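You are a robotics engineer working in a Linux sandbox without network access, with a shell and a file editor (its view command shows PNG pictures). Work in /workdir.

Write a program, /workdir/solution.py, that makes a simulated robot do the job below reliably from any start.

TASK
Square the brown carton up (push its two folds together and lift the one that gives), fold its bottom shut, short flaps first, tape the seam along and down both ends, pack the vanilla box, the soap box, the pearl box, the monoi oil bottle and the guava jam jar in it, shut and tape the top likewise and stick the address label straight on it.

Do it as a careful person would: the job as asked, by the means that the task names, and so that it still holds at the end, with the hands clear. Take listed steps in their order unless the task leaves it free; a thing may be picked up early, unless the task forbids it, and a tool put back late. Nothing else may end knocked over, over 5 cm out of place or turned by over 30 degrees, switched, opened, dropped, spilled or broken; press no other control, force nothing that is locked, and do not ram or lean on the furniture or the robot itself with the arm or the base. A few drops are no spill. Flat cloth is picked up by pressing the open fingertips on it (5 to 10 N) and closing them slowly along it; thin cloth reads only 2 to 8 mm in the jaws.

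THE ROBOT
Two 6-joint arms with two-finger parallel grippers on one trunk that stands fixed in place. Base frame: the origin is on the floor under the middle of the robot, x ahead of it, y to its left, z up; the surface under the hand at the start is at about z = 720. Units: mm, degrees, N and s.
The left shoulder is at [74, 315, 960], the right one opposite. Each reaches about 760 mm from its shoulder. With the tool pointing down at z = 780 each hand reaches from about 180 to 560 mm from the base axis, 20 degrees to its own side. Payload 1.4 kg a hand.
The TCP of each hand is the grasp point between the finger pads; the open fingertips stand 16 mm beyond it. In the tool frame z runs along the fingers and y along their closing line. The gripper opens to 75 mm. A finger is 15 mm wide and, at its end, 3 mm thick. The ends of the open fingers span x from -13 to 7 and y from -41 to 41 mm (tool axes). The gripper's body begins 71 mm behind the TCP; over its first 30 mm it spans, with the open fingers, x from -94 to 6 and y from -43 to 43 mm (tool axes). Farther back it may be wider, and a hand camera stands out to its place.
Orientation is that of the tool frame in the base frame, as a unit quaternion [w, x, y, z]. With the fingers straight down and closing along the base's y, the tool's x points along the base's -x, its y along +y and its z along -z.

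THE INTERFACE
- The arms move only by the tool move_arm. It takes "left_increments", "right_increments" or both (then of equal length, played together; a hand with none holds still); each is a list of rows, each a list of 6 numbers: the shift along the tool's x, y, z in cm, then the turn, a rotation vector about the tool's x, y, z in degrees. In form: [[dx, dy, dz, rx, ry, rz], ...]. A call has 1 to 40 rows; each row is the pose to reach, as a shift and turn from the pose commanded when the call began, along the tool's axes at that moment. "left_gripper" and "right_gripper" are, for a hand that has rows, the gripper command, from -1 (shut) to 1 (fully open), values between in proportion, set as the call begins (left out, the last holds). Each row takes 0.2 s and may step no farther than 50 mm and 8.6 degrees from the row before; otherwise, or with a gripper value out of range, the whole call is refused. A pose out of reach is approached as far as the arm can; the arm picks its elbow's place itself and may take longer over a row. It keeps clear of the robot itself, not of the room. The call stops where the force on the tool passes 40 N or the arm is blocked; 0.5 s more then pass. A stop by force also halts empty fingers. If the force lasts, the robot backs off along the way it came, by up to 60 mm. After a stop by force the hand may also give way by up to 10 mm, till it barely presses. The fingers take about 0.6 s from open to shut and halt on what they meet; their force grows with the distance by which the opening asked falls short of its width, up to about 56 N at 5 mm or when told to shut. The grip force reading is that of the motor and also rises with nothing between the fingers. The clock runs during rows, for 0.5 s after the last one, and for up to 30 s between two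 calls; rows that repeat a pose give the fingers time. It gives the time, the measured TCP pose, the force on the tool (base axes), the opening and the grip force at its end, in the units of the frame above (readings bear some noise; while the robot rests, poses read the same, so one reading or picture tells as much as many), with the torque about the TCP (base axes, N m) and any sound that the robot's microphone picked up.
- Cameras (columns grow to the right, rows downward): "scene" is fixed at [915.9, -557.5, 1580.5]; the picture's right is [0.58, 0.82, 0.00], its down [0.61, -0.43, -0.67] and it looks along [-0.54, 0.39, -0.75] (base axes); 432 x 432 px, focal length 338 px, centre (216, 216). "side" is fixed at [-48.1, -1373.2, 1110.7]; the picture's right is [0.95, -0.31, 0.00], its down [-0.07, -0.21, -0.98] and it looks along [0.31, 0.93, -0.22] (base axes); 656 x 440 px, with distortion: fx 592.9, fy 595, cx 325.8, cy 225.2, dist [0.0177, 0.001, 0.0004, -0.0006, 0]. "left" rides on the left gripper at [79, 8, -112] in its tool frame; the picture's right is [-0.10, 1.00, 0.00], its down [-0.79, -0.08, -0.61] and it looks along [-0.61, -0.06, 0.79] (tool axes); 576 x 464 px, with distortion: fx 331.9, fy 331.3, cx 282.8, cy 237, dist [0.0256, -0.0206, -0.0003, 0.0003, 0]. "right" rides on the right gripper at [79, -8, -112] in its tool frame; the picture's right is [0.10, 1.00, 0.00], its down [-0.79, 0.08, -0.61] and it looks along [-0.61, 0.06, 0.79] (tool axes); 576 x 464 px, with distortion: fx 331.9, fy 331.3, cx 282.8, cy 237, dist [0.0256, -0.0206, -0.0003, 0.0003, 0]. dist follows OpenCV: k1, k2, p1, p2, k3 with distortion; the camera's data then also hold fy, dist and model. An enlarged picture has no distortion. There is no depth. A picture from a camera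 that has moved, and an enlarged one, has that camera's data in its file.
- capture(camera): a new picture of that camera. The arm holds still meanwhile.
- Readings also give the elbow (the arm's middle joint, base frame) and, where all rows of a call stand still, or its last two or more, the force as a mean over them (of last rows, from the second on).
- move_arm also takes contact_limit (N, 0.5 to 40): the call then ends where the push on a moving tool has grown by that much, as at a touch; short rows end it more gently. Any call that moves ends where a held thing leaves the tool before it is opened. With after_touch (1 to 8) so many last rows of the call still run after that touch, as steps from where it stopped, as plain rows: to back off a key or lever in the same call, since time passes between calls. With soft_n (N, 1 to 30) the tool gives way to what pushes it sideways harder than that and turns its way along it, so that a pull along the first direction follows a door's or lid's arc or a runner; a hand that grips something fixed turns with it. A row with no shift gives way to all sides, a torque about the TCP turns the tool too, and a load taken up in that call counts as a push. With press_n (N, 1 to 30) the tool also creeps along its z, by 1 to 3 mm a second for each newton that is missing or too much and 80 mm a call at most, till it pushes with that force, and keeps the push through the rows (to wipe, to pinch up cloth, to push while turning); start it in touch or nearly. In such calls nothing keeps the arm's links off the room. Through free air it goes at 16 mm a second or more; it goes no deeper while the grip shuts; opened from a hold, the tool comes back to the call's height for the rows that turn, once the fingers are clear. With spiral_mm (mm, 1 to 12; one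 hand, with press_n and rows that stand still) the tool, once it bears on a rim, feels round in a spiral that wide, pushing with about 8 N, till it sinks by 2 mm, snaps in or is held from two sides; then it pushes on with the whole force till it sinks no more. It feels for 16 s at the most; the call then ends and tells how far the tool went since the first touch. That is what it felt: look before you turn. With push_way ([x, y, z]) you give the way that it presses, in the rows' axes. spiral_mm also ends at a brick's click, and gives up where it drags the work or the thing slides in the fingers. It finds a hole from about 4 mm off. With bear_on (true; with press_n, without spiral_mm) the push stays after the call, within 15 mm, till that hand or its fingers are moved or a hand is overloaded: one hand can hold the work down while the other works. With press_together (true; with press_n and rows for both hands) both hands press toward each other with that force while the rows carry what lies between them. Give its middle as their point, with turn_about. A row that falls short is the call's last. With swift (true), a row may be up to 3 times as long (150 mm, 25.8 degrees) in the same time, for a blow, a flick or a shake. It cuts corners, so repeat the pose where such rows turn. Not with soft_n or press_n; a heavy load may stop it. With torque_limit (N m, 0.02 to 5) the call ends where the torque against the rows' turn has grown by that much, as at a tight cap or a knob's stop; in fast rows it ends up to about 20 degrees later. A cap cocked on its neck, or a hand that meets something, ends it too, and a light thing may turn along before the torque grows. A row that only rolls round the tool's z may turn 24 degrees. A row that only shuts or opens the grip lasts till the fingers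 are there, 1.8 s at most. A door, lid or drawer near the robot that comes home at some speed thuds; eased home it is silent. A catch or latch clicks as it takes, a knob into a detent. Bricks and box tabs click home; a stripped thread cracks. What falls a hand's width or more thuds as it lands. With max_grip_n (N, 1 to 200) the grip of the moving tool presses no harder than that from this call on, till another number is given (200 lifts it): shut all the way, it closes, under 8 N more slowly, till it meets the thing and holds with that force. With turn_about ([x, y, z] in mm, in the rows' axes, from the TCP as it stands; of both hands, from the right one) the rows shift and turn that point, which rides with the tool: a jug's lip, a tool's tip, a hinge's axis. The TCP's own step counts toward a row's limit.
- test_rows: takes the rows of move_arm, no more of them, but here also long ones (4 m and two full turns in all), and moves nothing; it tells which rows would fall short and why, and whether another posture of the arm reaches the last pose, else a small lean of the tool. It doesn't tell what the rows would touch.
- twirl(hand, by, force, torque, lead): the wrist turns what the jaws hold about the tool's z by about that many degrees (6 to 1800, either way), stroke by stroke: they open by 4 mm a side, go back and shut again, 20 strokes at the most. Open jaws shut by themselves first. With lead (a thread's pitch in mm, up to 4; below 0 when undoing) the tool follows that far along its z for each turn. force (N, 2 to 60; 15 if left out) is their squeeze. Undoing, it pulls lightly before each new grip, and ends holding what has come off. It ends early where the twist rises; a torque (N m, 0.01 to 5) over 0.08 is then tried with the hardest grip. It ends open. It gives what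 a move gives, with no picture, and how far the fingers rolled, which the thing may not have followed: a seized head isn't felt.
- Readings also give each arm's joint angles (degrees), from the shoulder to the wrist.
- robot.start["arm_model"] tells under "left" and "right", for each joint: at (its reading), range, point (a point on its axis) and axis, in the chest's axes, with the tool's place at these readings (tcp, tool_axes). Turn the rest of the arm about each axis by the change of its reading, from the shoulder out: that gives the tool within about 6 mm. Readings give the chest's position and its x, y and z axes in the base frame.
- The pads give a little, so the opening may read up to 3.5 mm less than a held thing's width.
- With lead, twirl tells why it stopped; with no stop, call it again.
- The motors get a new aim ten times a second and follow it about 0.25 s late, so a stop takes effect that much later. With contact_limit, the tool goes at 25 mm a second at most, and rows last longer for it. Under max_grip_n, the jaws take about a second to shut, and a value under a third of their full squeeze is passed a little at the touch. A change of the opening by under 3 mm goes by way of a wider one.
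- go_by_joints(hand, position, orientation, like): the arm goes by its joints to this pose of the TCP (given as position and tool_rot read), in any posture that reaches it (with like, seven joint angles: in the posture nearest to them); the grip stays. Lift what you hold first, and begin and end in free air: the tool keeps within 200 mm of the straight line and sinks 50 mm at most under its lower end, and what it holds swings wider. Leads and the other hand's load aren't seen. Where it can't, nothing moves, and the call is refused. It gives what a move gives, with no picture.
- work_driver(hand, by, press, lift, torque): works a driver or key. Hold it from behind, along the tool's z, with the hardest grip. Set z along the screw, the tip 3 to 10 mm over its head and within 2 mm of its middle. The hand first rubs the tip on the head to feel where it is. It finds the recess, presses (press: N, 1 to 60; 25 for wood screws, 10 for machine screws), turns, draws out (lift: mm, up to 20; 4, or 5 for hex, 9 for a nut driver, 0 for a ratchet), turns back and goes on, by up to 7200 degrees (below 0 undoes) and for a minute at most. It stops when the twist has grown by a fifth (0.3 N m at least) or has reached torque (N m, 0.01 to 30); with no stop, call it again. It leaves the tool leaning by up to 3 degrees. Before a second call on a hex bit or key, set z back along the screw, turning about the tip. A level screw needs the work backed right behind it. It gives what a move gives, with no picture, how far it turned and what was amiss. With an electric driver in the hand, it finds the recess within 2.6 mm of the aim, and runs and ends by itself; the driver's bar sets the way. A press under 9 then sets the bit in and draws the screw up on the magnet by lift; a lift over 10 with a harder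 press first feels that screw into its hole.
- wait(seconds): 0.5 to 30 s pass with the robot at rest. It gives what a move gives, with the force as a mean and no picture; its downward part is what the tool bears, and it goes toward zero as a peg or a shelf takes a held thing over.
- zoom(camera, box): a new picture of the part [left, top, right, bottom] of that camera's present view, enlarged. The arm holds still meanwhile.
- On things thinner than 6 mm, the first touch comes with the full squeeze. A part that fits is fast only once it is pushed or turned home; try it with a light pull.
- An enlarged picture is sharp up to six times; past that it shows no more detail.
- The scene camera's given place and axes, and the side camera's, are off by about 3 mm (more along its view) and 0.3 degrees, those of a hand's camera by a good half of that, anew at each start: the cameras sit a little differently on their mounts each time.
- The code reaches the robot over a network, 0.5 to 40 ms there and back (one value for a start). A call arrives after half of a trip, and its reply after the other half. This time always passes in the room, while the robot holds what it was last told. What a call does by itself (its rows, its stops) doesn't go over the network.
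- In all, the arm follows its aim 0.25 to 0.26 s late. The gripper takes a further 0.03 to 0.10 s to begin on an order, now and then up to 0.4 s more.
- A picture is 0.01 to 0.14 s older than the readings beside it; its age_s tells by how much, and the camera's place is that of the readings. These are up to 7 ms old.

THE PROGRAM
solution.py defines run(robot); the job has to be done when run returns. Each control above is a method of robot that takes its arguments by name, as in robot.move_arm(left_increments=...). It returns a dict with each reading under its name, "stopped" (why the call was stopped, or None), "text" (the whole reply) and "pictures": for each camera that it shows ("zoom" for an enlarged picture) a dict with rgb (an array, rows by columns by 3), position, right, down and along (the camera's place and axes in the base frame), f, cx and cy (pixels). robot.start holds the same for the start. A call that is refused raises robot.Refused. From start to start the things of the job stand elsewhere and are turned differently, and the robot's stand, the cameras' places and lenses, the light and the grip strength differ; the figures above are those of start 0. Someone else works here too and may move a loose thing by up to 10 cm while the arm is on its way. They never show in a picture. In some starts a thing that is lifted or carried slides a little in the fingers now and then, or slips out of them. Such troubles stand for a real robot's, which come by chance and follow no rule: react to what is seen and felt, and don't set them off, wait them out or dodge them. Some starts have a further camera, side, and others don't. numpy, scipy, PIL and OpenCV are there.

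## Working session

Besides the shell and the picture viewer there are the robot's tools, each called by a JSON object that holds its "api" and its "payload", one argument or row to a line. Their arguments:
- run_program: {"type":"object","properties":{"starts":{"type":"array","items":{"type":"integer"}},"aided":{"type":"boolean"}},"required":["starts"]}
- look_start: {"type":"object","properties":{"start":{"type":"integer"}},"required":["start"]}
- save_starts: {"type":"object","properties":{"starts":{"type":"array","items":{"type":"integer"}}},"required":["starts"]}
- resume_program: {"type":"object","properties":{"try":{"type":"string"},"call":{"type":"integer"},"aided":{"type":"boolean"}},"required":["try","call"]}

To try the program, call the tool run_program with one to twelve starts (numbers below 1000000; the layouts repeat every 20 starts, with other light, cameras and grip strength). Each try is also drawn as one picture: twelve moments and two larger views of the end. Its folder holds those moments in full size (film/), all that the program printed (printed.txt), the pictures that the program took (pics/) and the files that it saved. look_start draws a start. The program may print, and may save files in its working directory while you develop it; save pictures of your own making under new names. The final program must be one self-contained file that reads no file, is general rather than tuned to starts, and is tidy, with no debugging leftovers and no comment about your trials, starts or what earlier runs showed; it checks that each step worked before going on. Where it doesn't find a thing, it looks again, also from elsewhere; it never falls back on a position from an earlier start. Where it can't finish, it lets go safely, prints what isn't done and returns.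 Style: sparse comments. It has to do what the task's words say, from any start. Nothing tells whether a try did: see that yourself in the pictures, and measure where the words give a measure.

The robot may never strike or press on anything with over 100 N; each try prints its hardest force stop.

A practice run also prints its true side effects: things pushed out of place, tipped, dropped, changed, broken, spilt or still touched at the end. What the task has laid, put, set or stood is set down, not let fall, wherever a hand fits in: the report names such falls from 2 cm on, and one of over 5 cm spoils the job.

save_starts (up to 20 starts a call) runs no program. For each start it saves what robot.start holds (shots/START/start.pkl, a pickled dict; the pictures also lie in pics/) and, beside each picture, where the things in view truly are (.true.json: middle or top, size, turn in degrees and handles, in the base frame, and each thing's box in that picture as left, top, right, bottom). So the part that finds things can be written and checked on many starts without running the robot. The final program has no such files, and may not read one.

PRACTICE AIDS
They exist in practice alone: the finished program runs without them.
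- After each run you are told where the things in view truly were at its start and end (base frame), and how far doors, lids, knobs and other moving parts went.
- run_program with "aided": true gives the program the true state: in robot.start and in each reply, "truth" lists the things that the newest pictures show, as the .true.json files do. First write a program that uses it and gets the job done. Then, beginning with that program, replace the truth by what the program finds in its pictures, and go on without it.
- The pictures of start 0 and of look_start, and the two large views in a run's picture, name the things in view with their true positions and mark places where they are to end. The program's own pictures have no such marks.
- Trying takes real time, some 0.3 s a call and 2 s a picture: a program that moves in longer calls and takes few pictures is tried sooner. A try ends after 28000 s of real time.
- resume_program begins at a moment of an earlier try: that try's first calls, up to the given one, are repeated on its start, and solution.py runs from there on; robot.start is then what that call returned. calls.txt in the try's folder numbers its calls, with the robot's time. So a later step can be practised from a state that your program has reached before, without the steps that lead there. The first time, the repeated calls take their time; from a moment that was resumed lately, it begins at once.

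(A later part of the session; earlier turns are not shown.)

```bash
cd /workdir; cat src/things.py src/work.py
```

```text
# The loose things

def slab(size, centre):
    return corners((vec(*centre), np.eye(3), vec(*size) / 2))


def drum(radius, low, high, x=0.0, y=0.0):
    ring = rz(np.arange(0, 360, 22.5)) @ X * radius * 1.012 + vec(x, y, 0)
    return np.vstack([ring + z * Z for z in {low, high}])


class Kind:
    """What a thing looks like, as convex parts of one colour each, and the blocks that it fills; z = 0 is its foot."""

    def __init__(self, parts, solids, period, weight=0.8, middle=(0, 0, 20)):
        self.parts, self.solids, self.period, self.weight, self.middle = parts, solids, period, weight, vec(*middle)
        self.size = vec(*solids[0][0])
        self.filling = np.vstack([block_balls(block, 24) for block in self.blocks(0 * X, 0)])

    def blocks(self, place, level=TABLE):
        return [(vec(*place[:2], level) + rz(place[2]) @ centre, rz(place[2]), vec(*size) / 2) for size, centre in self.solids]

    def balls(self, hold):
        return placed(self.filling, *hold)


def standing(place, level=TABLE):
    return vec(*place[:2], level), rz(place[2])


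def packet(shade, size):
    solid = size, (0, 0, size[2] / 2)
    return Kind([(shade, slab((*size[:2], 0), (0, 0, size[2]))), ("other", slab(*solid))], [solid], 90 if size[0] == size[1] else 180)


HANDLE = (133, 22, 32), (-86.5, -17, 29)
KINDS = {
    "vanilla box": packet("white", (130, 36, 26)),
    "soap box": packet("pink", (72, 46, 28)),
    "pearl box": packet("dark", (52, 52, 35)),
    "monoi oil bottle": Kind([("yellow", drum(13.5, 61, 78)), ("yellow", drum(13.5, 78, 78)), ("other", np.vstack([drum(18, 3, 48), drum(13.5, 78, 78)]))],
                             [((36, 36, 78), (0, 0, 39))], 0),
    "guava jam jar": Kind([("gold", drum(19, 48, 66)), ("warm", np.vstack([drum(23, 4, 38), drum(19, 66, 66)])), ("red", drum(23, 4, 40))],
                          [((46, 46, 66), (0, 0, 33))], 0),
    "label": Kind([("white", slab((98, 76, 0), (-8, 0, 75))), ("blue", slab((16, 76, 0), (49, 0, 75)))],
                  [((140, 116, 74), (26, 0, 37)), ((114, 76, 2), (0, 0, 75))], 360),
    "tape gun": Kind([("blue", drum(37, 53, 53, 37.5, 8.5)), ("blue", slab(*HANDLE)), ("tape", drum(54, 5, 53, 37.5, 8.5))],
                     [HANDLE, ((86, 86, 58), (37.5, 8.5, 29)), ((70, 60, 54), (120, -33, 27))], 360, 4.2, (20, 0, 29)),
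}
GOODS = list(KINDS)[:5]
COMPASS = (rz(np.arange(7, 360, 15)) @ X)[:, :2]


def contrast(view, shade, points, reach):
    """How well the outline of a convex part has its colour within and not without: the sum and what of it is seen."""
    uv = view.project(points)
    ring = np.take_along_axis(uv, (uv @ COMPASS.T).argmax(1)[..., None], 1)
    edge = np.roll(ring, -1, 1) - ring
    length = np.linalg.norm(edge, axis=2)
    out = unit(edge[..., ::-1] * [1, -1])[:, :, None] * reach
    line = ring[:, :, None] + edge[:, :, None] * np.linspace(0.1, 0.9, 5)[:, None]
    image = view.soft(shade, 0.5 * reach)
    inner, outer = (cv2.remap(image, np.float32(line + k * out).reshape(len(uv), -1, 2), None, cv2.INTER_LINEAR) for k in (-1, 1))
    seen = inner[..., 1] * outer[..., 1] * np.repeat(length / (5 * length.sum(1, keepdims=True) + 1e-9), 5, 1)
    return ((inner[..., 0] - outer[..., 0]) * seen).sum(1), seen.sum(1)


def likeness(views, parts, stand, reach):
    """For each trial pose, how well all parts show in all views; stand puts a part's points there."""
    total, seen = 0, 0.5
    for shade, points in parts:
        points = stand(points)
        for view in views:
            scale = view.scale(points.reshape(-1, 3).mean(0))
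            value, share = contrast(view, shade, points, np.clip(round(2 * reach * scale) / 2, 1.5, 14))
            total, seen = total + value, seen + share
    return total / np.maximum(seen, 0.8 * len(parts))


def find(views, name, around, span, level=TABLE):
    """The best place (x, y, turn) for a thing within span of around, and how well it fits there."""
    kind = KINDS[name]
    around, span = vec(*around), np.minimum(span, (1e3, 1e3, kind.period / 2))
    shade, points = kind.parts[0]
    middle = points[points[:, 2] > points[:, 2].max() - 1].mean(0) + level * Z
    probes = middle + 0.6 * (points[points[:, 2] > points[:, 2].max() - 1] + level * Z - middle)
    steps = [np.arange(-np.floor(s / d), np.floor(s / d) + 1) * d for s, d in zip(span, (7, 7, 8 if kind.size[0] > 60 else 15))]
    grid = around + np.stack(np.meshgrid(*steps), -1).reshape(-1, 3)
    spots = stood(probes[::max(len(probes) // 4, 1)], grid)
    filled = np.max([v.at(v.soft(shade, 2).prod(-1), spots).mean(1) for v in views], 0)
    grid = grid[np.argsort(-filled)[:min((filled > 0.3).sum(), 4000)]]
    views = [v for v in views if len(grid) and v.at(v.clear, stood(middle[None], grid)).any()]
    if not views:
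        return around, 0.0

    def score(reach):
        return lambda places: likeness(views, kind.parts, lambda points: stood(points + level * Z, places), reach)

    place = grid[score(5)(grid).argmax()]
    turn = 3 * (kind.period > 0)
    place = climb(score(3), place, (4, 4, 2 * turn), (2, 2, 3), 1)[0]
    place = climb(score(1.5), place, (2, 2, turn), (1, 1, 1.5), 3)[0]
    return place, score(2.5)(place[None])[0]


def find_held(views, kind, pose, hold):
    """How a thing lies between the fingers, in which it may have slid and swung, and how well that fits."""
    def holds(rows):
        return ry(rows[:, 2]) @ hold[0] + rows[:, :1] * X + rows[:, 1:2] * Z, ry(rows[:, 2]) @ hold[1]

    def score(reach):
        def value(rows):
            p, R = holds(rows)
            p, R = pose[0] + p @ pose[1].T, pose[1] @ R
            return likeness(views, kind.parts, lambda points: np.einsum("nij,mj->nmi", R, points) + p[:, None], reach) - ((rows / (90, 90, 70)) ** 2).sum(1)
        return value

    row = climb(score(4), (0, 0, 0), (16, 16, 12), (4, 4, 2), 1)[0]
    row, quality = climb(score(2), row, (4, 4, 2), (2, 2, 1), 3)
    return tuple(part[0] for part in holds(row[None])), quality


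def table_edge(view):
    """The x of the table's near edge."""
    line = np.arange(-450, 450, 12.0)[:, None] * Y + TABLE * Z
    table = view.colour("table")

    def score(places):
        within, without = (stood(line + k * X, places) for k in (6, -6))
        return ((view.at(table, within) - view.at(table, without)) * view.at(view.clear, without)).mean(1)

    return climb(score, (290, 0, 0), (190, 0, 0), (4, 1, 1), 2)[0][0]


def poster_foot(views, guess):
    """The place of the line on which the poster stands."""
    line = np.arange(-150, 151, 10.0)[:, None] * Y + TABLE * Z
    whites = [v.colour("white") * v.clear for v in views]
    greens = [v.colour("table") * v.clear for v in views]

    def score(places):
        sheet, before = stood(line + vec(3, 0, 6), places), stood(line - 7 * X, places)
        return sum((v.at(white, sheet) * v.at(green, before)).mean(1) for v, white, green in zip(views, whites, greens))

    place, value = climb(score, guess, (70, 0, 14), (5, 1, 2), 2)
    return place if value > 0.4 else guess - 25 * X


def poster_blocks(foot):
    """The leaning poster, and the shelf and what else stands behind it."""
    R, p = rz(foot[2]) @ ry(24), vec(*foot[:2], TABLE)
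    return [(p + R @ vec(40, 0, 170), R, vec(40, 255, 170)), (p + vec(330, 0, 300), np.eye(3), vec(180, 900, 300))]


# Keeping track of the carton and the things

FOUND = 0.33
STATIONS = ((340, 0, 0), (330, -55, 28), (330, 45, 20), (430, -25, -10), (300, 40, -10), (380, -30, 38), (260, -80, 10))
SKIN = np.array(list(itertools.product(np.linspace(-1, 1, 9), (0,), np.linspace(-1, 1, 4))))


def offset(a, b, period=360):
    """How far two places are apart, a degree counting as 2 mm."""
    return max(np.linalg.norm((a - b)[:2]), 2 * abs(wrap(a[2] - b[2], period)) if period else 0)


def hover(pose):
    """A pose above a grasp from which the hand's camera sees the thing."""
    return shifted(backed(pose, 55), 50 * Z)


class Bench(Looker):
    def __init__(self, robot):
        super().__init__(robot)
        self.carton = self.edge = self.gun_rest = None
        self.places, self.gun_fell = {}, False

    def note_carton(self, carton):
        self.carton = carton
        self.blocks["carton"] = [carton.bulk()]

    def note(self, name, place):
        self.places[name] = place
        self.blocks[name] = KINDS[name].blocks(place)

    def free(self, carton):
        """How far the carton is from the other things and, with a little overhang, from the table's edge."""
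        points = np.vstack([centre + (SKIN * half) @ R.T for centre, R, half in carton.blocks()])
        foot = points[points[:, 2] < TABLE + 12, 0].min() - self.edge
        return min(self.distance(np.column_stack([points, np.full(len(points), 3)]), ("carton",)), foot + 40)

    def match_carton(self, views, guess, loose):
        """The carton in these views, or None."""
        def better(start, *reaches):
            return max(best, fit_carton(views, start, loose, reaches), key=lambda fit: support(views, fit[0]))

        best = fit_carton(views, guess, loose)
        if best[1] < 0.7:
            best = better(rough_carton(views, guess, (130, 130, 36)), 12, 7, 5, 3)
        if max(loose) > 10 or (best[1] < 0.75 and max(loose) > 1):
            best = better(scan_angles(views, best[0]), 7, 5, 3)
        return best[0] if best[1] > 0.6 and best[2] < 1.5 else None

    def see_carton(self, *hands, loose=(1.5, 6, 4), stay=False):
        """Finds the carton anew, if need be from elsewhere; tells how far it was from where it was thought to be."""
        guess = self.carton
        loose = (0.2, 0.2, 0.2) if guess.walls < 5 else loose
        middle = guess.bulk()[0]
        views = [self.zoom(middle, 290)] + [self.shoot(side) for side in hands]
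        carton, went = self.match_carton(views, guess, loose), 0
        for turn in () if stay else (0, 35, -35):
            if carton is None:
                views = [self.look(side, middle, 430, turn, 10) for side in SIGN]
                self.home()
                carton, went = self.match_carton(views + [self.zoom(middle, 350)], guess, loose), 100
        if carton is None:
            if stay:
                return np.inf
            raise Trouble("the carton is not to be found")
        self.note_carton(carton)
        return max(offset(carton.place, guess.place), went)

    def approach(self, plan, width=0, **options):
        """Takes the hands to the poses that the plan gives first, till the carton is still where the plan had it."""
        for _ in range(4):
            goals, choice = plan()
            self.arrive(goals, width)
            if self.see_carton(*goals, **options) < 18:
                return choice
        raise Trouble("the carton does not stay in its place")

    def search(self, side, names, around, span, views):
        """Notes where these things are, and looks from elsewhere for those that the views don't show."""
        stations = [(dx, turn) for turn in (0, 40, -40) for dx in (-0.45, 0.45)]
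        names = list(names)
        while True:
            for name in list(names):
                place, quality = find(views, name, around, (*span, 180))
                twins = [n for n in self.places if n != name and n in self.blocks and offset(self.places[n], place, 0) < 28]
                if quality > FOUND and not twins:
                    self.note(name, place)
                    names.remove(name)
            if not names:
                return
            if not stations:
                raise Trouble("not to be found: " + ", ".join(names))
            dx, turn = stations.pop(0)
            views = views[-1:] + [self.look(side, vec(around[0] + dx * span[0], around[1], TABLE + 30), 380, turn, 0)]

    def see_thing(self, side, name):
        """Looks for a thing from where the hand is, then from elsewhere; True if it was about where it was thought to be."""
        guess, period, aim, view = self.places[name], KINDS[name].period, self.arm[side].aim, self.shoot(side)
        place, quality = find([view], name, guess, (21, 21, 16))
        if quality < FOUND + 0.1:
            self.search(side, [name], guess, (150, 150), [view, self.zoom(vec(*guess[:2], TABLE + 30), 220)])
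            place = self.places[name]
        self.note(name, vec(*place[:2], guess[2] + (period and wrap(place[2] - guess[2], period))))
        return offset(place, guess, period) < 30 and apart(aim, self.arm[side].aim)[0] < 1

    def pick(self, side, name, grasp, opening, width, force):
        """Tries to take hold of a thing, by the grasp for its place, and to lift it a little."""
        arm, kind = self.arm[side], KINDS[name]
        self.arrive({side: hover(grasp(self.places[name]))}, opening)
        if not self.see_thing(side, name):
            return False
        place = self.places[name]
        pose = grasp(place)
        self.go(side, [shifted(backed(pose, 15), 35 * Z), shifted(pose, 25 * Z)], speed=100)
        self.settle(side)
        self.go(side, pose, speed=50)
        self.settle(side)
        arm.hold = relative(arm.pose, standing(place + wrap(heading(arm.pose[1][:, 1]) - place[2], 90) * Z))
        if abs(self.grip(side, 0, force) - width + 1.5) > 5:
            self.grip(side, opening)
            self.go(side, [shifted(pose, 45 * Z), hover(pose)])
            return False
        arm.load, arm.held = (kind.weight * Z, arm.hold[0] + arm.hold[1] @ kind.middle), kind.balls(arm.hold)
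        del self.blocks[name]
        self.go(side, shifted(pose, 40 * Z), speed=60)
        self.go(side, shifted(pose, 100 * Z), speed=100)
        return True

    def find_dropped(self, side, name):
        arm = self.arm[side]
        p, R = arm.pose
        under = (p + R @ arm.hold[0]) * [1, 1, 0]
        self.relax(side)
        self.let_go(side, 60)
        self.go(side, shifted(arm.aim, 50 * Z))
        self.blocks[name] = [(under + TABLE * Z, np.eye(3), vec(1, 1, 0) * KINDS[name].size[0] / 2 + 70 * Z)]
        views = [self.look(side, under + (TABLE + 30) * Z, 380), self.zoom(under + (TABLE + 30) * Z, 260)]
        self.search(side, [name], under, (170, 170), views)

    def let_go(self, side, opening):
        self.grip(side, opening)
        self.arm[side].load, self.arm[side].held = None, NOTHING

    def lower(self, side, pose, opening):
        """Sets down what the hand holds, from just above this pose, and lets go."""
        self.settle(side)
        self.arm[side].load = None
        self.go(side, shifted(pose, -1.5 * Z), speed=35, hold=1)
        self.let_go(side, opening)

    def put(self, side, name, place, opening):
        pose = carrying(self.arm[side].hold, *standing(place))
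        self.arrive({side: shifted(pose, 100 * Z)})
        self.go(side, shifted(pose, 20 * Z), speed=100)
        self.lower(side, pose, opening)
        self.note(name, place)
        self.go(side, [shifted(pose, 45 * Z), hover(pose)], speed=100)

    def calibrate_arms(self):
        """Looks at the flat carton from several sides with each hand, which shows how far the readings are off."""
        for _ in range(3):
            middle = self.carton.floor(0, -85, 10)
            self.scene_error = np.zeros(6)
            views = [self.zoom(middle, 290)]
            for side, s in SIGN.items():
                views += [self.look(side, middle + 70 * s * Y * (turn < 0), far, s * turn, pitch) for far, turn, pitch in STATIONS]
                self.home(side)
            moved = self.see_carton()
            sightings = [(view, (view.p, view.R), locate_camera(view, self.carton)) for view in views]
            sightings = [sighting for sighting in sightings if sighting[2] is not None]
            if moved < 18 and all(sum(view.name == side for view, _, _ in sightings) >= 4 for side in SIGN):
                cal, self.scene_error, carton = calibrate(sightings, self.carton)
                self.note_carton(carton)
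                for side, arm in self.arm.items():
                    q = arm.motor(*arm.aim)
                    arm.cal = cal[side]
                    arm.aim = true_pose(side, q, 0, arm.cal)
                return [view for view, _, _ in sightings]
        raise Trouble("the hands' cameras do not show the carton clearly")

    def survey(self):
        self.blocks["unknown"] = [(vec(500, 0, TABLE + 40), np.eye(3), vec(400, 700, 42))]
        self.home()
        whole = self.zoom(vec(450, 0, TABLE), 3000)
        self.edge = table_edge(whole)
        self.note_carton(rough_carton([whole], Carton((self.edge + 170, 70, 0)), (110, 220, 36)))
        foot = vec(self.edge + 390, self.carton.floor(0, -60, 0)[1], 0)
        self.blocks["poster"] = poster_blocks(foot - 25 * X)
        self.see_carton()
        self.blocks["poster"] = poster_blocks(poster_foot(self.calibrate_arms(), foot))
        for side, names, across in (("left", ["label", "guava jam jar", "monoi oil bottle", "soap box", "pearl box"], 370),
                                    ("right", ["tape gun", "vanilla box"], -400)):
            around = vec(self.edge + 210, foot[1] + across, 0)
            views = [self.look(side, around + vec(dx, 0, TABLE + 30), 400, 0, -5) for dx in (-100, 70)]
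            self.home(side)
            self.search(side, names, around, (220, 260), [self.zoom(around + (TABLE + 30) * Z, 300)] + views)
        del self.blocks["unknown"]
        self.gun_rest = self.places["tape gun"]
```

```bash
cd /workdir; cat src/fold.py
```

```text
# Squaring, turning and folding the carton

FORK = 24.0
CORNER = vec(7, 0, 16)
SQUARING = {"left": 0, "right": FORK}


def stop_pose(carton, along, pitch, out=0.0, up=0.0):
    """The shut fingertips on the table, against the left fold."""
    return tip(carton.floor(along, 125 + out, up), rz(carton.yaw) @ rx(-30) @ down(0, pitch), CORNER)


def fork_pose(carton, along, pitch, angle, out=0.0, up=0.0, lean=None):
    """The parted fingers astride the right fold, when the walls stand at this angle."""
    lean = lean or np.interp(angle, (15, 70, 90, 135), (10, 35, 40, 25))
    t, l = np.radians([max(angle, 1), lean])
    inner = min(FORK / np.cos(l), FORK * (np.sin(l) / np.tan(t) + np.cos(l)) - CARD * np.sin(t))
    point = carton.floor(along, inner - out - LENGTH / 2 - WIDTH * np.cos(t), 7 + WIDTH * np.sin(t) + up)
    return tip(point, rz(carton.yaw) @ rx(lean) @ down(0, pitch), CORNER + FORK / 2 * Y)


def slid(carton, a=0.0, b=0.0):
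    return carton.moved(carton.place + rz(carton.yaw) @ vec(a, b, 0))


class Turn:
    """A way to take the carton between the fingertips of both hands, turn it end over end and set it down elsewhere.

    A grip is the opening, how far the hand slants toward the wall, and its lean and its roll at the start and at the end.
    """

    def __init__(self, stance, yaw, half, heights, ahead, force, pairs):
        self.stance, self.yaw, self.half, self.heights, self.ahead, self.force, self.pairs = stance, yaw, half, heights, ahead, force, pairs

    def hand(self, side, place, grip, height, part, gap=0.0):
        width, slant, leans, rolls = grip
        s, (middle, R) = SIGN[side], standing(place, TABLE + height)
        point = middle + R @ vec(self.ahead * part, s * (self.half + gap), 0)
        axes = R @ ry(-np.interp(part, (0, 1), leans)) @ rx(-s * slant) @ down() @ rz(-s * np.interp(part, (0, 1), rolls))
        return touching(point, axes, s * R[:, 1]) if width else tip(point, axes)

    def path(self, side, start, end, grip):
        low, high, last = self.heights
        return ([self.hand(side, start, grip, low + up, 0, gap) for up, gap in ((30, 35), (0, 15), (0, 0))]
                + [self.hand(side, start + (end - start) * u, grip, min(high, low + 50 + 150 * u), u) for u in np.linspace(0, 1, 7)]
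                + [self.hand(side, end, grip, min(last + up, max(high, last + up * (gap > 0))), 1, gap) for up, gap in ((20, 0), (0, 0), (0, 20), (30, 50))])

    def result(self, place):
        return Carton(place + self.yaw * Z, self.stance, 90.0)


# The open hand turns with the wall and keeps the tube from shearing; the shut one is its pivot
SPANNING = [(60, slant, (lean, lean - 90), (roll, roll)) for roll in (-90, 90) for slant in (58, 68) for lean in (55, 45, 65, 75)]
PIVOTING = [(0, slant, (lean, lean), (-20, -20)) for slant in (45, 35) for lean in (20, 35, 5)]
ROLLING = [(0, 55, (55 + lean, lean), (roll - 55, roll + 95)) for lean in (0, 10, 20, -10) for roll in (0, -12, -24)]
PUSHING = [(0, 50, (lean, lean), (0, 0)) for lean in (20, 30, 40, 10)]
FLIP = Turn("legs", 90, 123, (112, 199, 141), 25, 11, [(SPANNING, PIVOTING), (PIVOTING, SPANNING)])
OVER = Turn("upright", 0, 88, (126, 197, 70), 0, 11, [(ROLLING, ROLLING)])
SLIDE = Turn("upright", 0, 88, (62, 62, 62), 0, 12, [(PUSHING, PUSHING)])


def flap_of(carton, side, short):
    return max((1, 3) if short else (0, 2), key=lambda k: SIGN[side] * carton.outward(k)[1])


def flap_pose(carton, side, short, option, angle, reach=None, gap=0.0):
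    """The shut fingertips on the outer face of the flap on this hand's side; a reach below 0 is on its wall."""
    s, k, (lean, turn, along) = SIGN[side], flap_of(carton, side, short), option
    ahead = heading(carton.outward(k)) - 90 * s
    if short:
        R = leaning(ahead, lean) @ down(ahead - s * (90 - turn), np.interp(angle, (0, 100, 150), (46, 46, 12)))
    else:
        R = rz(ahead) @ rx(-s * (28 + turn)) @ down(0, 25 + lean)
    reach = (66 if short else np.interp(angle, (45, 90), (74, 62))) if reach is None else reach
    point, normal = carton.on_flap(k, angle, reach, -s * along)
    return touching(point + (CARD / 2 + gap) * normal, R, normal)


def pinch_pose(carton, k, way, pitch, along, up=0.0):
    return carton.on_flap(k, carton.flaps[0, k], 68, along)[0] + up * Z, down(carton.yaw + way, pitch)


class Folder(Bench):
    def squaring_room(self, carton, along, left_pitch, right_pitch, shift):
        there = slid(carton, b=-shift)
        stops = [stop_pose(c, along, left_pitch, *at) for c, at in ((carton, (5, 60)), (carton, (5, 0)), (carton, ()), (there, (0, 14)))]
        forks = [fork_pose(c, along, right_pitch, *at) for c, at in ((carton, (carton.walls, 8, 60)), (carton, (carton.walls, 8)), (carton, (88,)), (there, (88,)))]
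        yield self.room({"left": stops, "right": forks}, SQUARING)
        yield self.room({"right": [fork_pose(there, along, right_pitch, angle) for angle in (110, 135)]}, FORK, alone=True)
        yield self.distance(block_balls(there.moved(walls=135).bulk(), 40), ("carton", "poster")) + 25

    def plan_squaring(self, carton):
        return self.choose(lambda *option: self.squaring_room(carton, *option), (0, -25, 25, -45), (0, 15, 30), (0, 15, 30),
                           (110,) if carton.walls < 5 else (0, 55, 110), cost=lambda a, l, r, shift: 0.04 * (abs(a) + l + r) + 0.01 * shift)

    def slide_flat(self, a, b):
        """Slides the flat carton along the table under the fingertips of both hands."""
        def poses(carton, up):
            return {side: tip(carton.floor(-10, across, 11 + up), down(carton.yaw - 15 * SIGN[side], 25), CORNER)
                    for side, across in (("left", 50), ("right", -210))}

        self.approach(lambda: (poses(self.carton, 80), None))
        self.move(**poses(self.carton, 0), speed=60)
        for arm in self.arm.values():
            arm.push = -8 * Z, TIP
        self.move(**poses(self.carton, 0), hold=1)
        self.note_carton(slid(self.carton, a, b))
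        self.move(**poses(slid(self.carton, 0.1 * a, 0.1 * b), 0), speed=40, hold=1)
        self.relax()
        self.move(**poses(self.carton, 80))
        self.see_carton()

    def make_room(self):
        """Slides the flat carton to where the hands can get at both of its folds."""
        def score(a, b):
            carton = slid(self.carton, a, b)
            yield self.free(carton) + 8
            yield self.plan_squaring(carton)[1]

        for _ in range(2):
            if self.carton.walls < 5 and self.plan_squaring(self.carton)[1] < 6:
                by, _ = self.choose(score, (0, -30, -60, 25), (0, -25, 25, -50, 50), cost=lambda a, b: 0.04 * np.hypot(a, b))
                if any(by):
                    self.slide_flat(*by)

    def raise_walls(self, squeeze):
        """Pushes the folds together, lifts the right one and holds the walls well past square till the creases have set."""
        def plan():
            self.make_room()
            along, left_pitch, right_pitch, _ = option = self.plan_squaring(self.carton)[0]
            return {"left": stop_pose(self.carton, along, left_pitch, 8, 90),
                    "right": fork_pose(self.carton, along, right_pitch, self.carton.walls, 8, 90)}, option

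        def stop(*at):
            return stop_pose(carton, along, left_pitch, *at)

        def fork(*at, **lean):
            return fork_pose(carton, along, right_pitch, *at, **lean)

        def lift(angle, inward, onward, up=None):
            force = rz(carton.yaw) @ rx(-angle) @ vec(0, inward, onward)
            self.right.push = force, TIP
            if up is None:
                return self.go("right", fork(angle), speed=60, hold=1)
            self.left.push = force * vec(-1, -1, 0) - Z * (up < 2), TIP
            self.move(stop(0, up), fork(angle), speed=60, hold=1)

        along, left_pitch, right_pitch, shift = self.approach(plan, SQUARING, loose=(12, 4, 4))
        carton, start = self.carton, self.carton.walls
        self.move(stop(6, 20), fork(start, 8, 20))
        self.settle("left", "right")
        self.move(stop(3, 0), fork(start, 8, -2), speed=40)
        self.move(stop(0, 1), fork(start, 0, -2), speed=40)
        if start < 12:
            for force, up in ((10, -2), (10, 12), (squeeze - 4, 12), (squeeze, 12)):
                across = rz(carton.yaw) @ Y * force
                self.left.push, self.right.push = (-across - Z, TIP), (across, TIP)
                self.move(stop(0, 1), fork(start, 0, up), speed=40, hold=1)
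        for angle, force in ((12, squeeze - 2), (25, 11), (45, 8), (65, 7), (88, 5)):
            if angle > min(start, 87):
                lift(angle, force, 2, 1)
        if shift:
            lift(88, 2, 1, 15)
            carton = slid(carton, b=-shift - 10)
            lift(88, 2, 0, 15)
            lift(88, 7, 2, 15)
            p, R = self.left.pose
            carton = slid(carton, b=(p + R @ CORNER - carton.centre) @ rz(carton.yaw)[:, 1] - 126)
        self.relax("left")
        self.go("left", [stop(30, 40), stop(90, 190)])
        self.note_carton(carton.moved(walls=92.0))
        self.home("left")
        for angle, force in ((100, 6), (118, 4), (135, 3)):
            lift(angle, force, 2)
        self.wait(30)
        self.relax()
        self.go("right", [fork(angle, 0, 12, lean=30) for angle in (125, 110, 100, 90)] + [fork(90, 15, 40, lean=30)], speed=80)
        self.home("right")

    def square(self):
        for squeeze in (18, 21, 24, 24):
            self.raise_walls(squeeze)
            self.see_carton(loose=(20, 4, 4))
            if abs(self.carton.walls - 92) < 9:
                return
        raise Trouble("the carton does not stay square")

    def plan_turn(self, turn, place):
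        """The grip of each hand for taking the carton there, and the room that leaves."""
        def best(side, grips):
            return self.choose(lambda grip: self.room({side: turn.path(side, self.carton.place, place, grip)}, grip[0], alone=True), grips, enough=25)

        plans = max(([best(side, grips) for side, grips in zip(SIGN, pair)] for pair in turn.pairs), key=lambda plans: min(room for _, room in plans))
        return {side: plan[0][0] for side, plan in zip(SIGN, plans)}, min(room for _, room in plans)

    def turn_carton(self, turn, suits, *ranges):
        """Turns the carton with both hands and sets it down where it suits what comes next."""
        def score(*place):
            yield self.free(turn.result(vec(*place)))
            yield self.plan_turn(turn, vec(*place))[1] - 5
            yield from suits(turn.result(vec(*place)))

        def plan():
            place = vec(*self.choose(score, *ranges)[0])
            grips = self.plan_turn(turn, place)[0]
            widths.update({side: grip[0] for side, grip in grips.items()})
            return {side: turn.path(side, self.carton.place, place, grip)[0] for side, grip in grips.items()}, (place, grips)

        def follow(part, yaw=None, **options):
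            for side, s in SIGN.items():
                self.arm[side].push = None if yaw is None else (rz(yaw) @ Y * -s * turn.force, TIP)
            self.move(**{side: path[part] for side, path in paths.items()}, **options)

        widths = {}
        place, grips = self.approach(plan, widths)
        start = self.carton.place
        paths = {side: turn.path(side, start, place, grip) for side, grip in grips.items()}
        follow(1)
        self.settle("left", "right")
        follow(2, speed=30)
        follow(2, start[2], hold=2)
        follow(3, start[2], speed=60)
        follow(slice(4, 7), (2 * start[2] + place[2]) / 3, speed=80, turn=25)
        follow(slice(7, 11), place[2], speed=80, turn=25)
        follow(11, place[2], speed=30, hold=1)
        follow(slice(12, 14), speed=60)
        self.note_carton(turn.result(place))

    def stand_up(self):
        """Stands the carton on its top flaps, bottom up."""
        self.turn_carton(FLIP, self.short_room, self.edge_range(390, 100), (0, 30, -30, 60, -60), (0, 10, -10))
        self.see_carton(loose=(4, 8, 4))

    def edge_range(self, best, inset):
        """Distances from the robot at which the carton may stand, the better ones first."""
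        return sorted(np.arange(max(self.edge + inset, 310), max(self.edge + 240, 470), 20), key=lambda x: abs(x - best))

    def flap_room(self, carton, side, short, option):
        k, panels = flap_of(carton, side, short), carton.blocks()
        path = [flap_pose(carton, side, short, option, angle) for angle in ((50, 90, 120, 145) if short else (50, 90))]
        path += [flap_pose(carton, side, short, option, 0, reach, 25) for reach in (-8, 70)]
        return self.room({side: path}, alone=True, also=[panels[4 + (k + 1) % 4], panels[4 + (k + 3) % 4]] if short else ())

    def plan_flaps(self, carton, short):
        """For each hand how it is best held to fold its flap, and the room that leaves."""
        ranges = ((0, 10, 20), (0, 20), (0, -20, 20)) if short else ((0, 12, -12), (0, 10), (0, -30))
        plans = {side: self.choose(lambda *option: self.flap_room(carton, side, short, option), *ranges,
                                   cost=lambda lean, turn, along: 0.1 * (abs(lean) + turn + abs(along))) for side in SIGN}
        return {side: plan[0] for side, plan in plans.items()}, min(plan[1] for plan in plans.values())

    def short_room(self, carton):
        yield 40 - 2 * abs(wrap(carton.yaw - 90, 180))
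        yield self.plan_flaps(carton.moved(flaps=carton.flaps * [[0], [1]]), True)[1]

    def come_to_flaps(self, short, reaches):
        """Brings the hands to their flaps, so far from the creases; gives the way each is held."""
        def poses(options, gap, up=0):
            angles = {side: self.carton.flaps[0, flap_of(self.carton, side, short)] for side in SIGN}
            return {side: shifted(flap_pose(self.carton, side, short, options[side], angles[side], reach, gap), up * Z)
                    for side, reach in zip(SIGN, reaches)}

        def plan():
            options = self.plan_flaps(self.carton, short)[0]
            return poses(options, 45, 25), options

        options = self.approach(plan)
        self.move(**poses(options, 14), speed=80)
        self.settle("left", "right")
        self.move(**poses(options, 0), speed=40)
        return options

    def fold_short(self):
        """Folds both short flaps, then bends each well into the carton while the other is held, so that they stay down."""
        def press(**plans):
            for side, (angles, reach, force) in plans.items():
                self.arm[side].push = -force * self.carton.on_flap(flap_of(self.carton, side, True), angles[-1], 0)[1], TIP
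            self.move(**{side: [flap_pose(self.carton, side, True, options[side], angle, reach) for angle in angles]
                         for side, (angles, reach, _) in plans.items()}, speed=80, hold=1)

        def rest(side):
            return self.carton.flaps[0, flap_of(self.carton, side, True)]

        deepest = 154 if self.carton.stance == "legs" else 146
        for attempt in range(4):
            options = self.come_to_flaps(True, (66, 66))
            for angle in (15, 40, 65, 90):
                if angle > min(map(rest, SIGN)):
                    press(**{side: ([max(angle - k, rest(side)) for k in (10, 0)], 64, 4.5 * (angle > rest(side) + 10)) for side in SIGN})
            for side in SIGN:
                if rest(side) < 80:
                    press(**{side: ([100], 66, 3), OTHER[side]: ([104], 48, 5)})
                    press(**{side: ([115, 130, 145, deepest + 3 * attempt], 66, 3)})
                    self.wait(10)
                    press(**{side: ([130, 110], 60, 1)})
            self.relax()
            self.move(**{side: [flap_pose(self.carton, side, True, options[side], angle, 55, gap) for angle, gap in ((95, 8), (70, 25), (40, 55))]
                         for side in SIGN}, speed=80)
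            self.carton.flaps[0, 1::2] = 85
            self.see_carton("left", "right", loose=(4, 20, 4))
            if min(map(rest, SIGN)) > 78:
                return
        raise Trouble("the short flaps do not stay down")

    def drag_path(self, place, side, k, way, pitch, along):
        return [pinch_pose(self.carton.moved(self.carton.place + (place - self.carton.place) * u), k, way, pitch, along, up)
                for u, up in ((0, 0), (0, 45), (0.25, 20), (0.5, 20), (0.75, 20), (1, 45), (1, 0))]

    def plan_drag(self, place):
        """The best way to take the carton there by a long flap."""
        ways = [way for way in (0, 180) if abs(wrap((self.carton.yaw + place[2]) / 2 + way)) < 110]
        return self.choose(lambda side, *option: self.room({side: self.drag_path(place, side, *option)}, 40, alone=True),
                           SIGN, (0, 2), ways, (30, 15, 45), (0, -50, 50), cost=lambda side, k, way, pitch, along: 0.05 * abs(pitch - 30) + 0.06 * abs(along))

    def drag(self, place, lift):
        def plan():
            side, *option = self.plan_drag(place)[0]
            self.home(OTHER[side])
            return {side: pinch_pose(self.carton, *option, 75)}, (side, option)

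        side, option = self.approach(plan, 50)
        path = self.drag_path(place, side, *option)
        self.go(side, path[1])
        self.settle(side)
        self.go(side, path[0], speed=60)
        if self.grip(side, 0, 25) > 1:
            self.go(side, [shifted(path[0], lift * Z)] + [shifted(pose, (lift - 20) * Z) for pose in path[2:5]] + [shifted(path[6], lift * Z)], speed=70, turn=25)
            self.go(side, shifted(path[6], -Z), speed=35, hold=1)
            self.note_carton(self.carton.moved(place))
        self.grip(side, 50)
        self.go(side, shifted(self.arm[side].aim, 55 * Z))
        self.see_carton(side)

    def step_toward(self, goal):
        """The goal, or a place on the way to it, to which the carton can be taken in one go."""
        def place(part, dx, dy):
            return self.carton.place + (goal - self.carton.place) * part + vec(dx, dy, 0)

        def score(*option):
            for u in (1, 0.75, 0.5, 0.25):
                yield self.free(self.carton.moved(self.carton.place + (place(*option) - self.carton.place) * u)) + 6
            yield self.plan_drag(place(*option))[1]

        parts = (1, 0.5) if abs(goal[2] - self.carton.yaw) < 100 else (0.5,)
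        return place(*self.choose(score, parts, (0, -30, 30), (0, -50, 50), enough=8, cost=lambda part, dx, dy: 6 * (1 - part) + 0.2 * np.hypot(dx, dy) * part ** 2)[0])

    def bring(self, suits, *ranges, lift=15, enough=12):
        """Moves the open carton till it stands where it suits what comes next."""
        def score(*place):
            yield self.free(self.carton.moved(place)) + enough - 12
            yield from suits(self.carton.moved(place))

        goal, room = self.choose(score, *ranges, enough=enough)
        for attempt in range(6):
            if all(part > min(room, enough) * (0.75 - 0.1 * attempt) - 1 for part in suits(self.carton)) or offset(self.carton.place, vec(*goal)) < 8:
                return
            self.drag(self.step_toward(vec(*goal)), lift)
        raise Trouble("the carton cannot be brought to its place")
```

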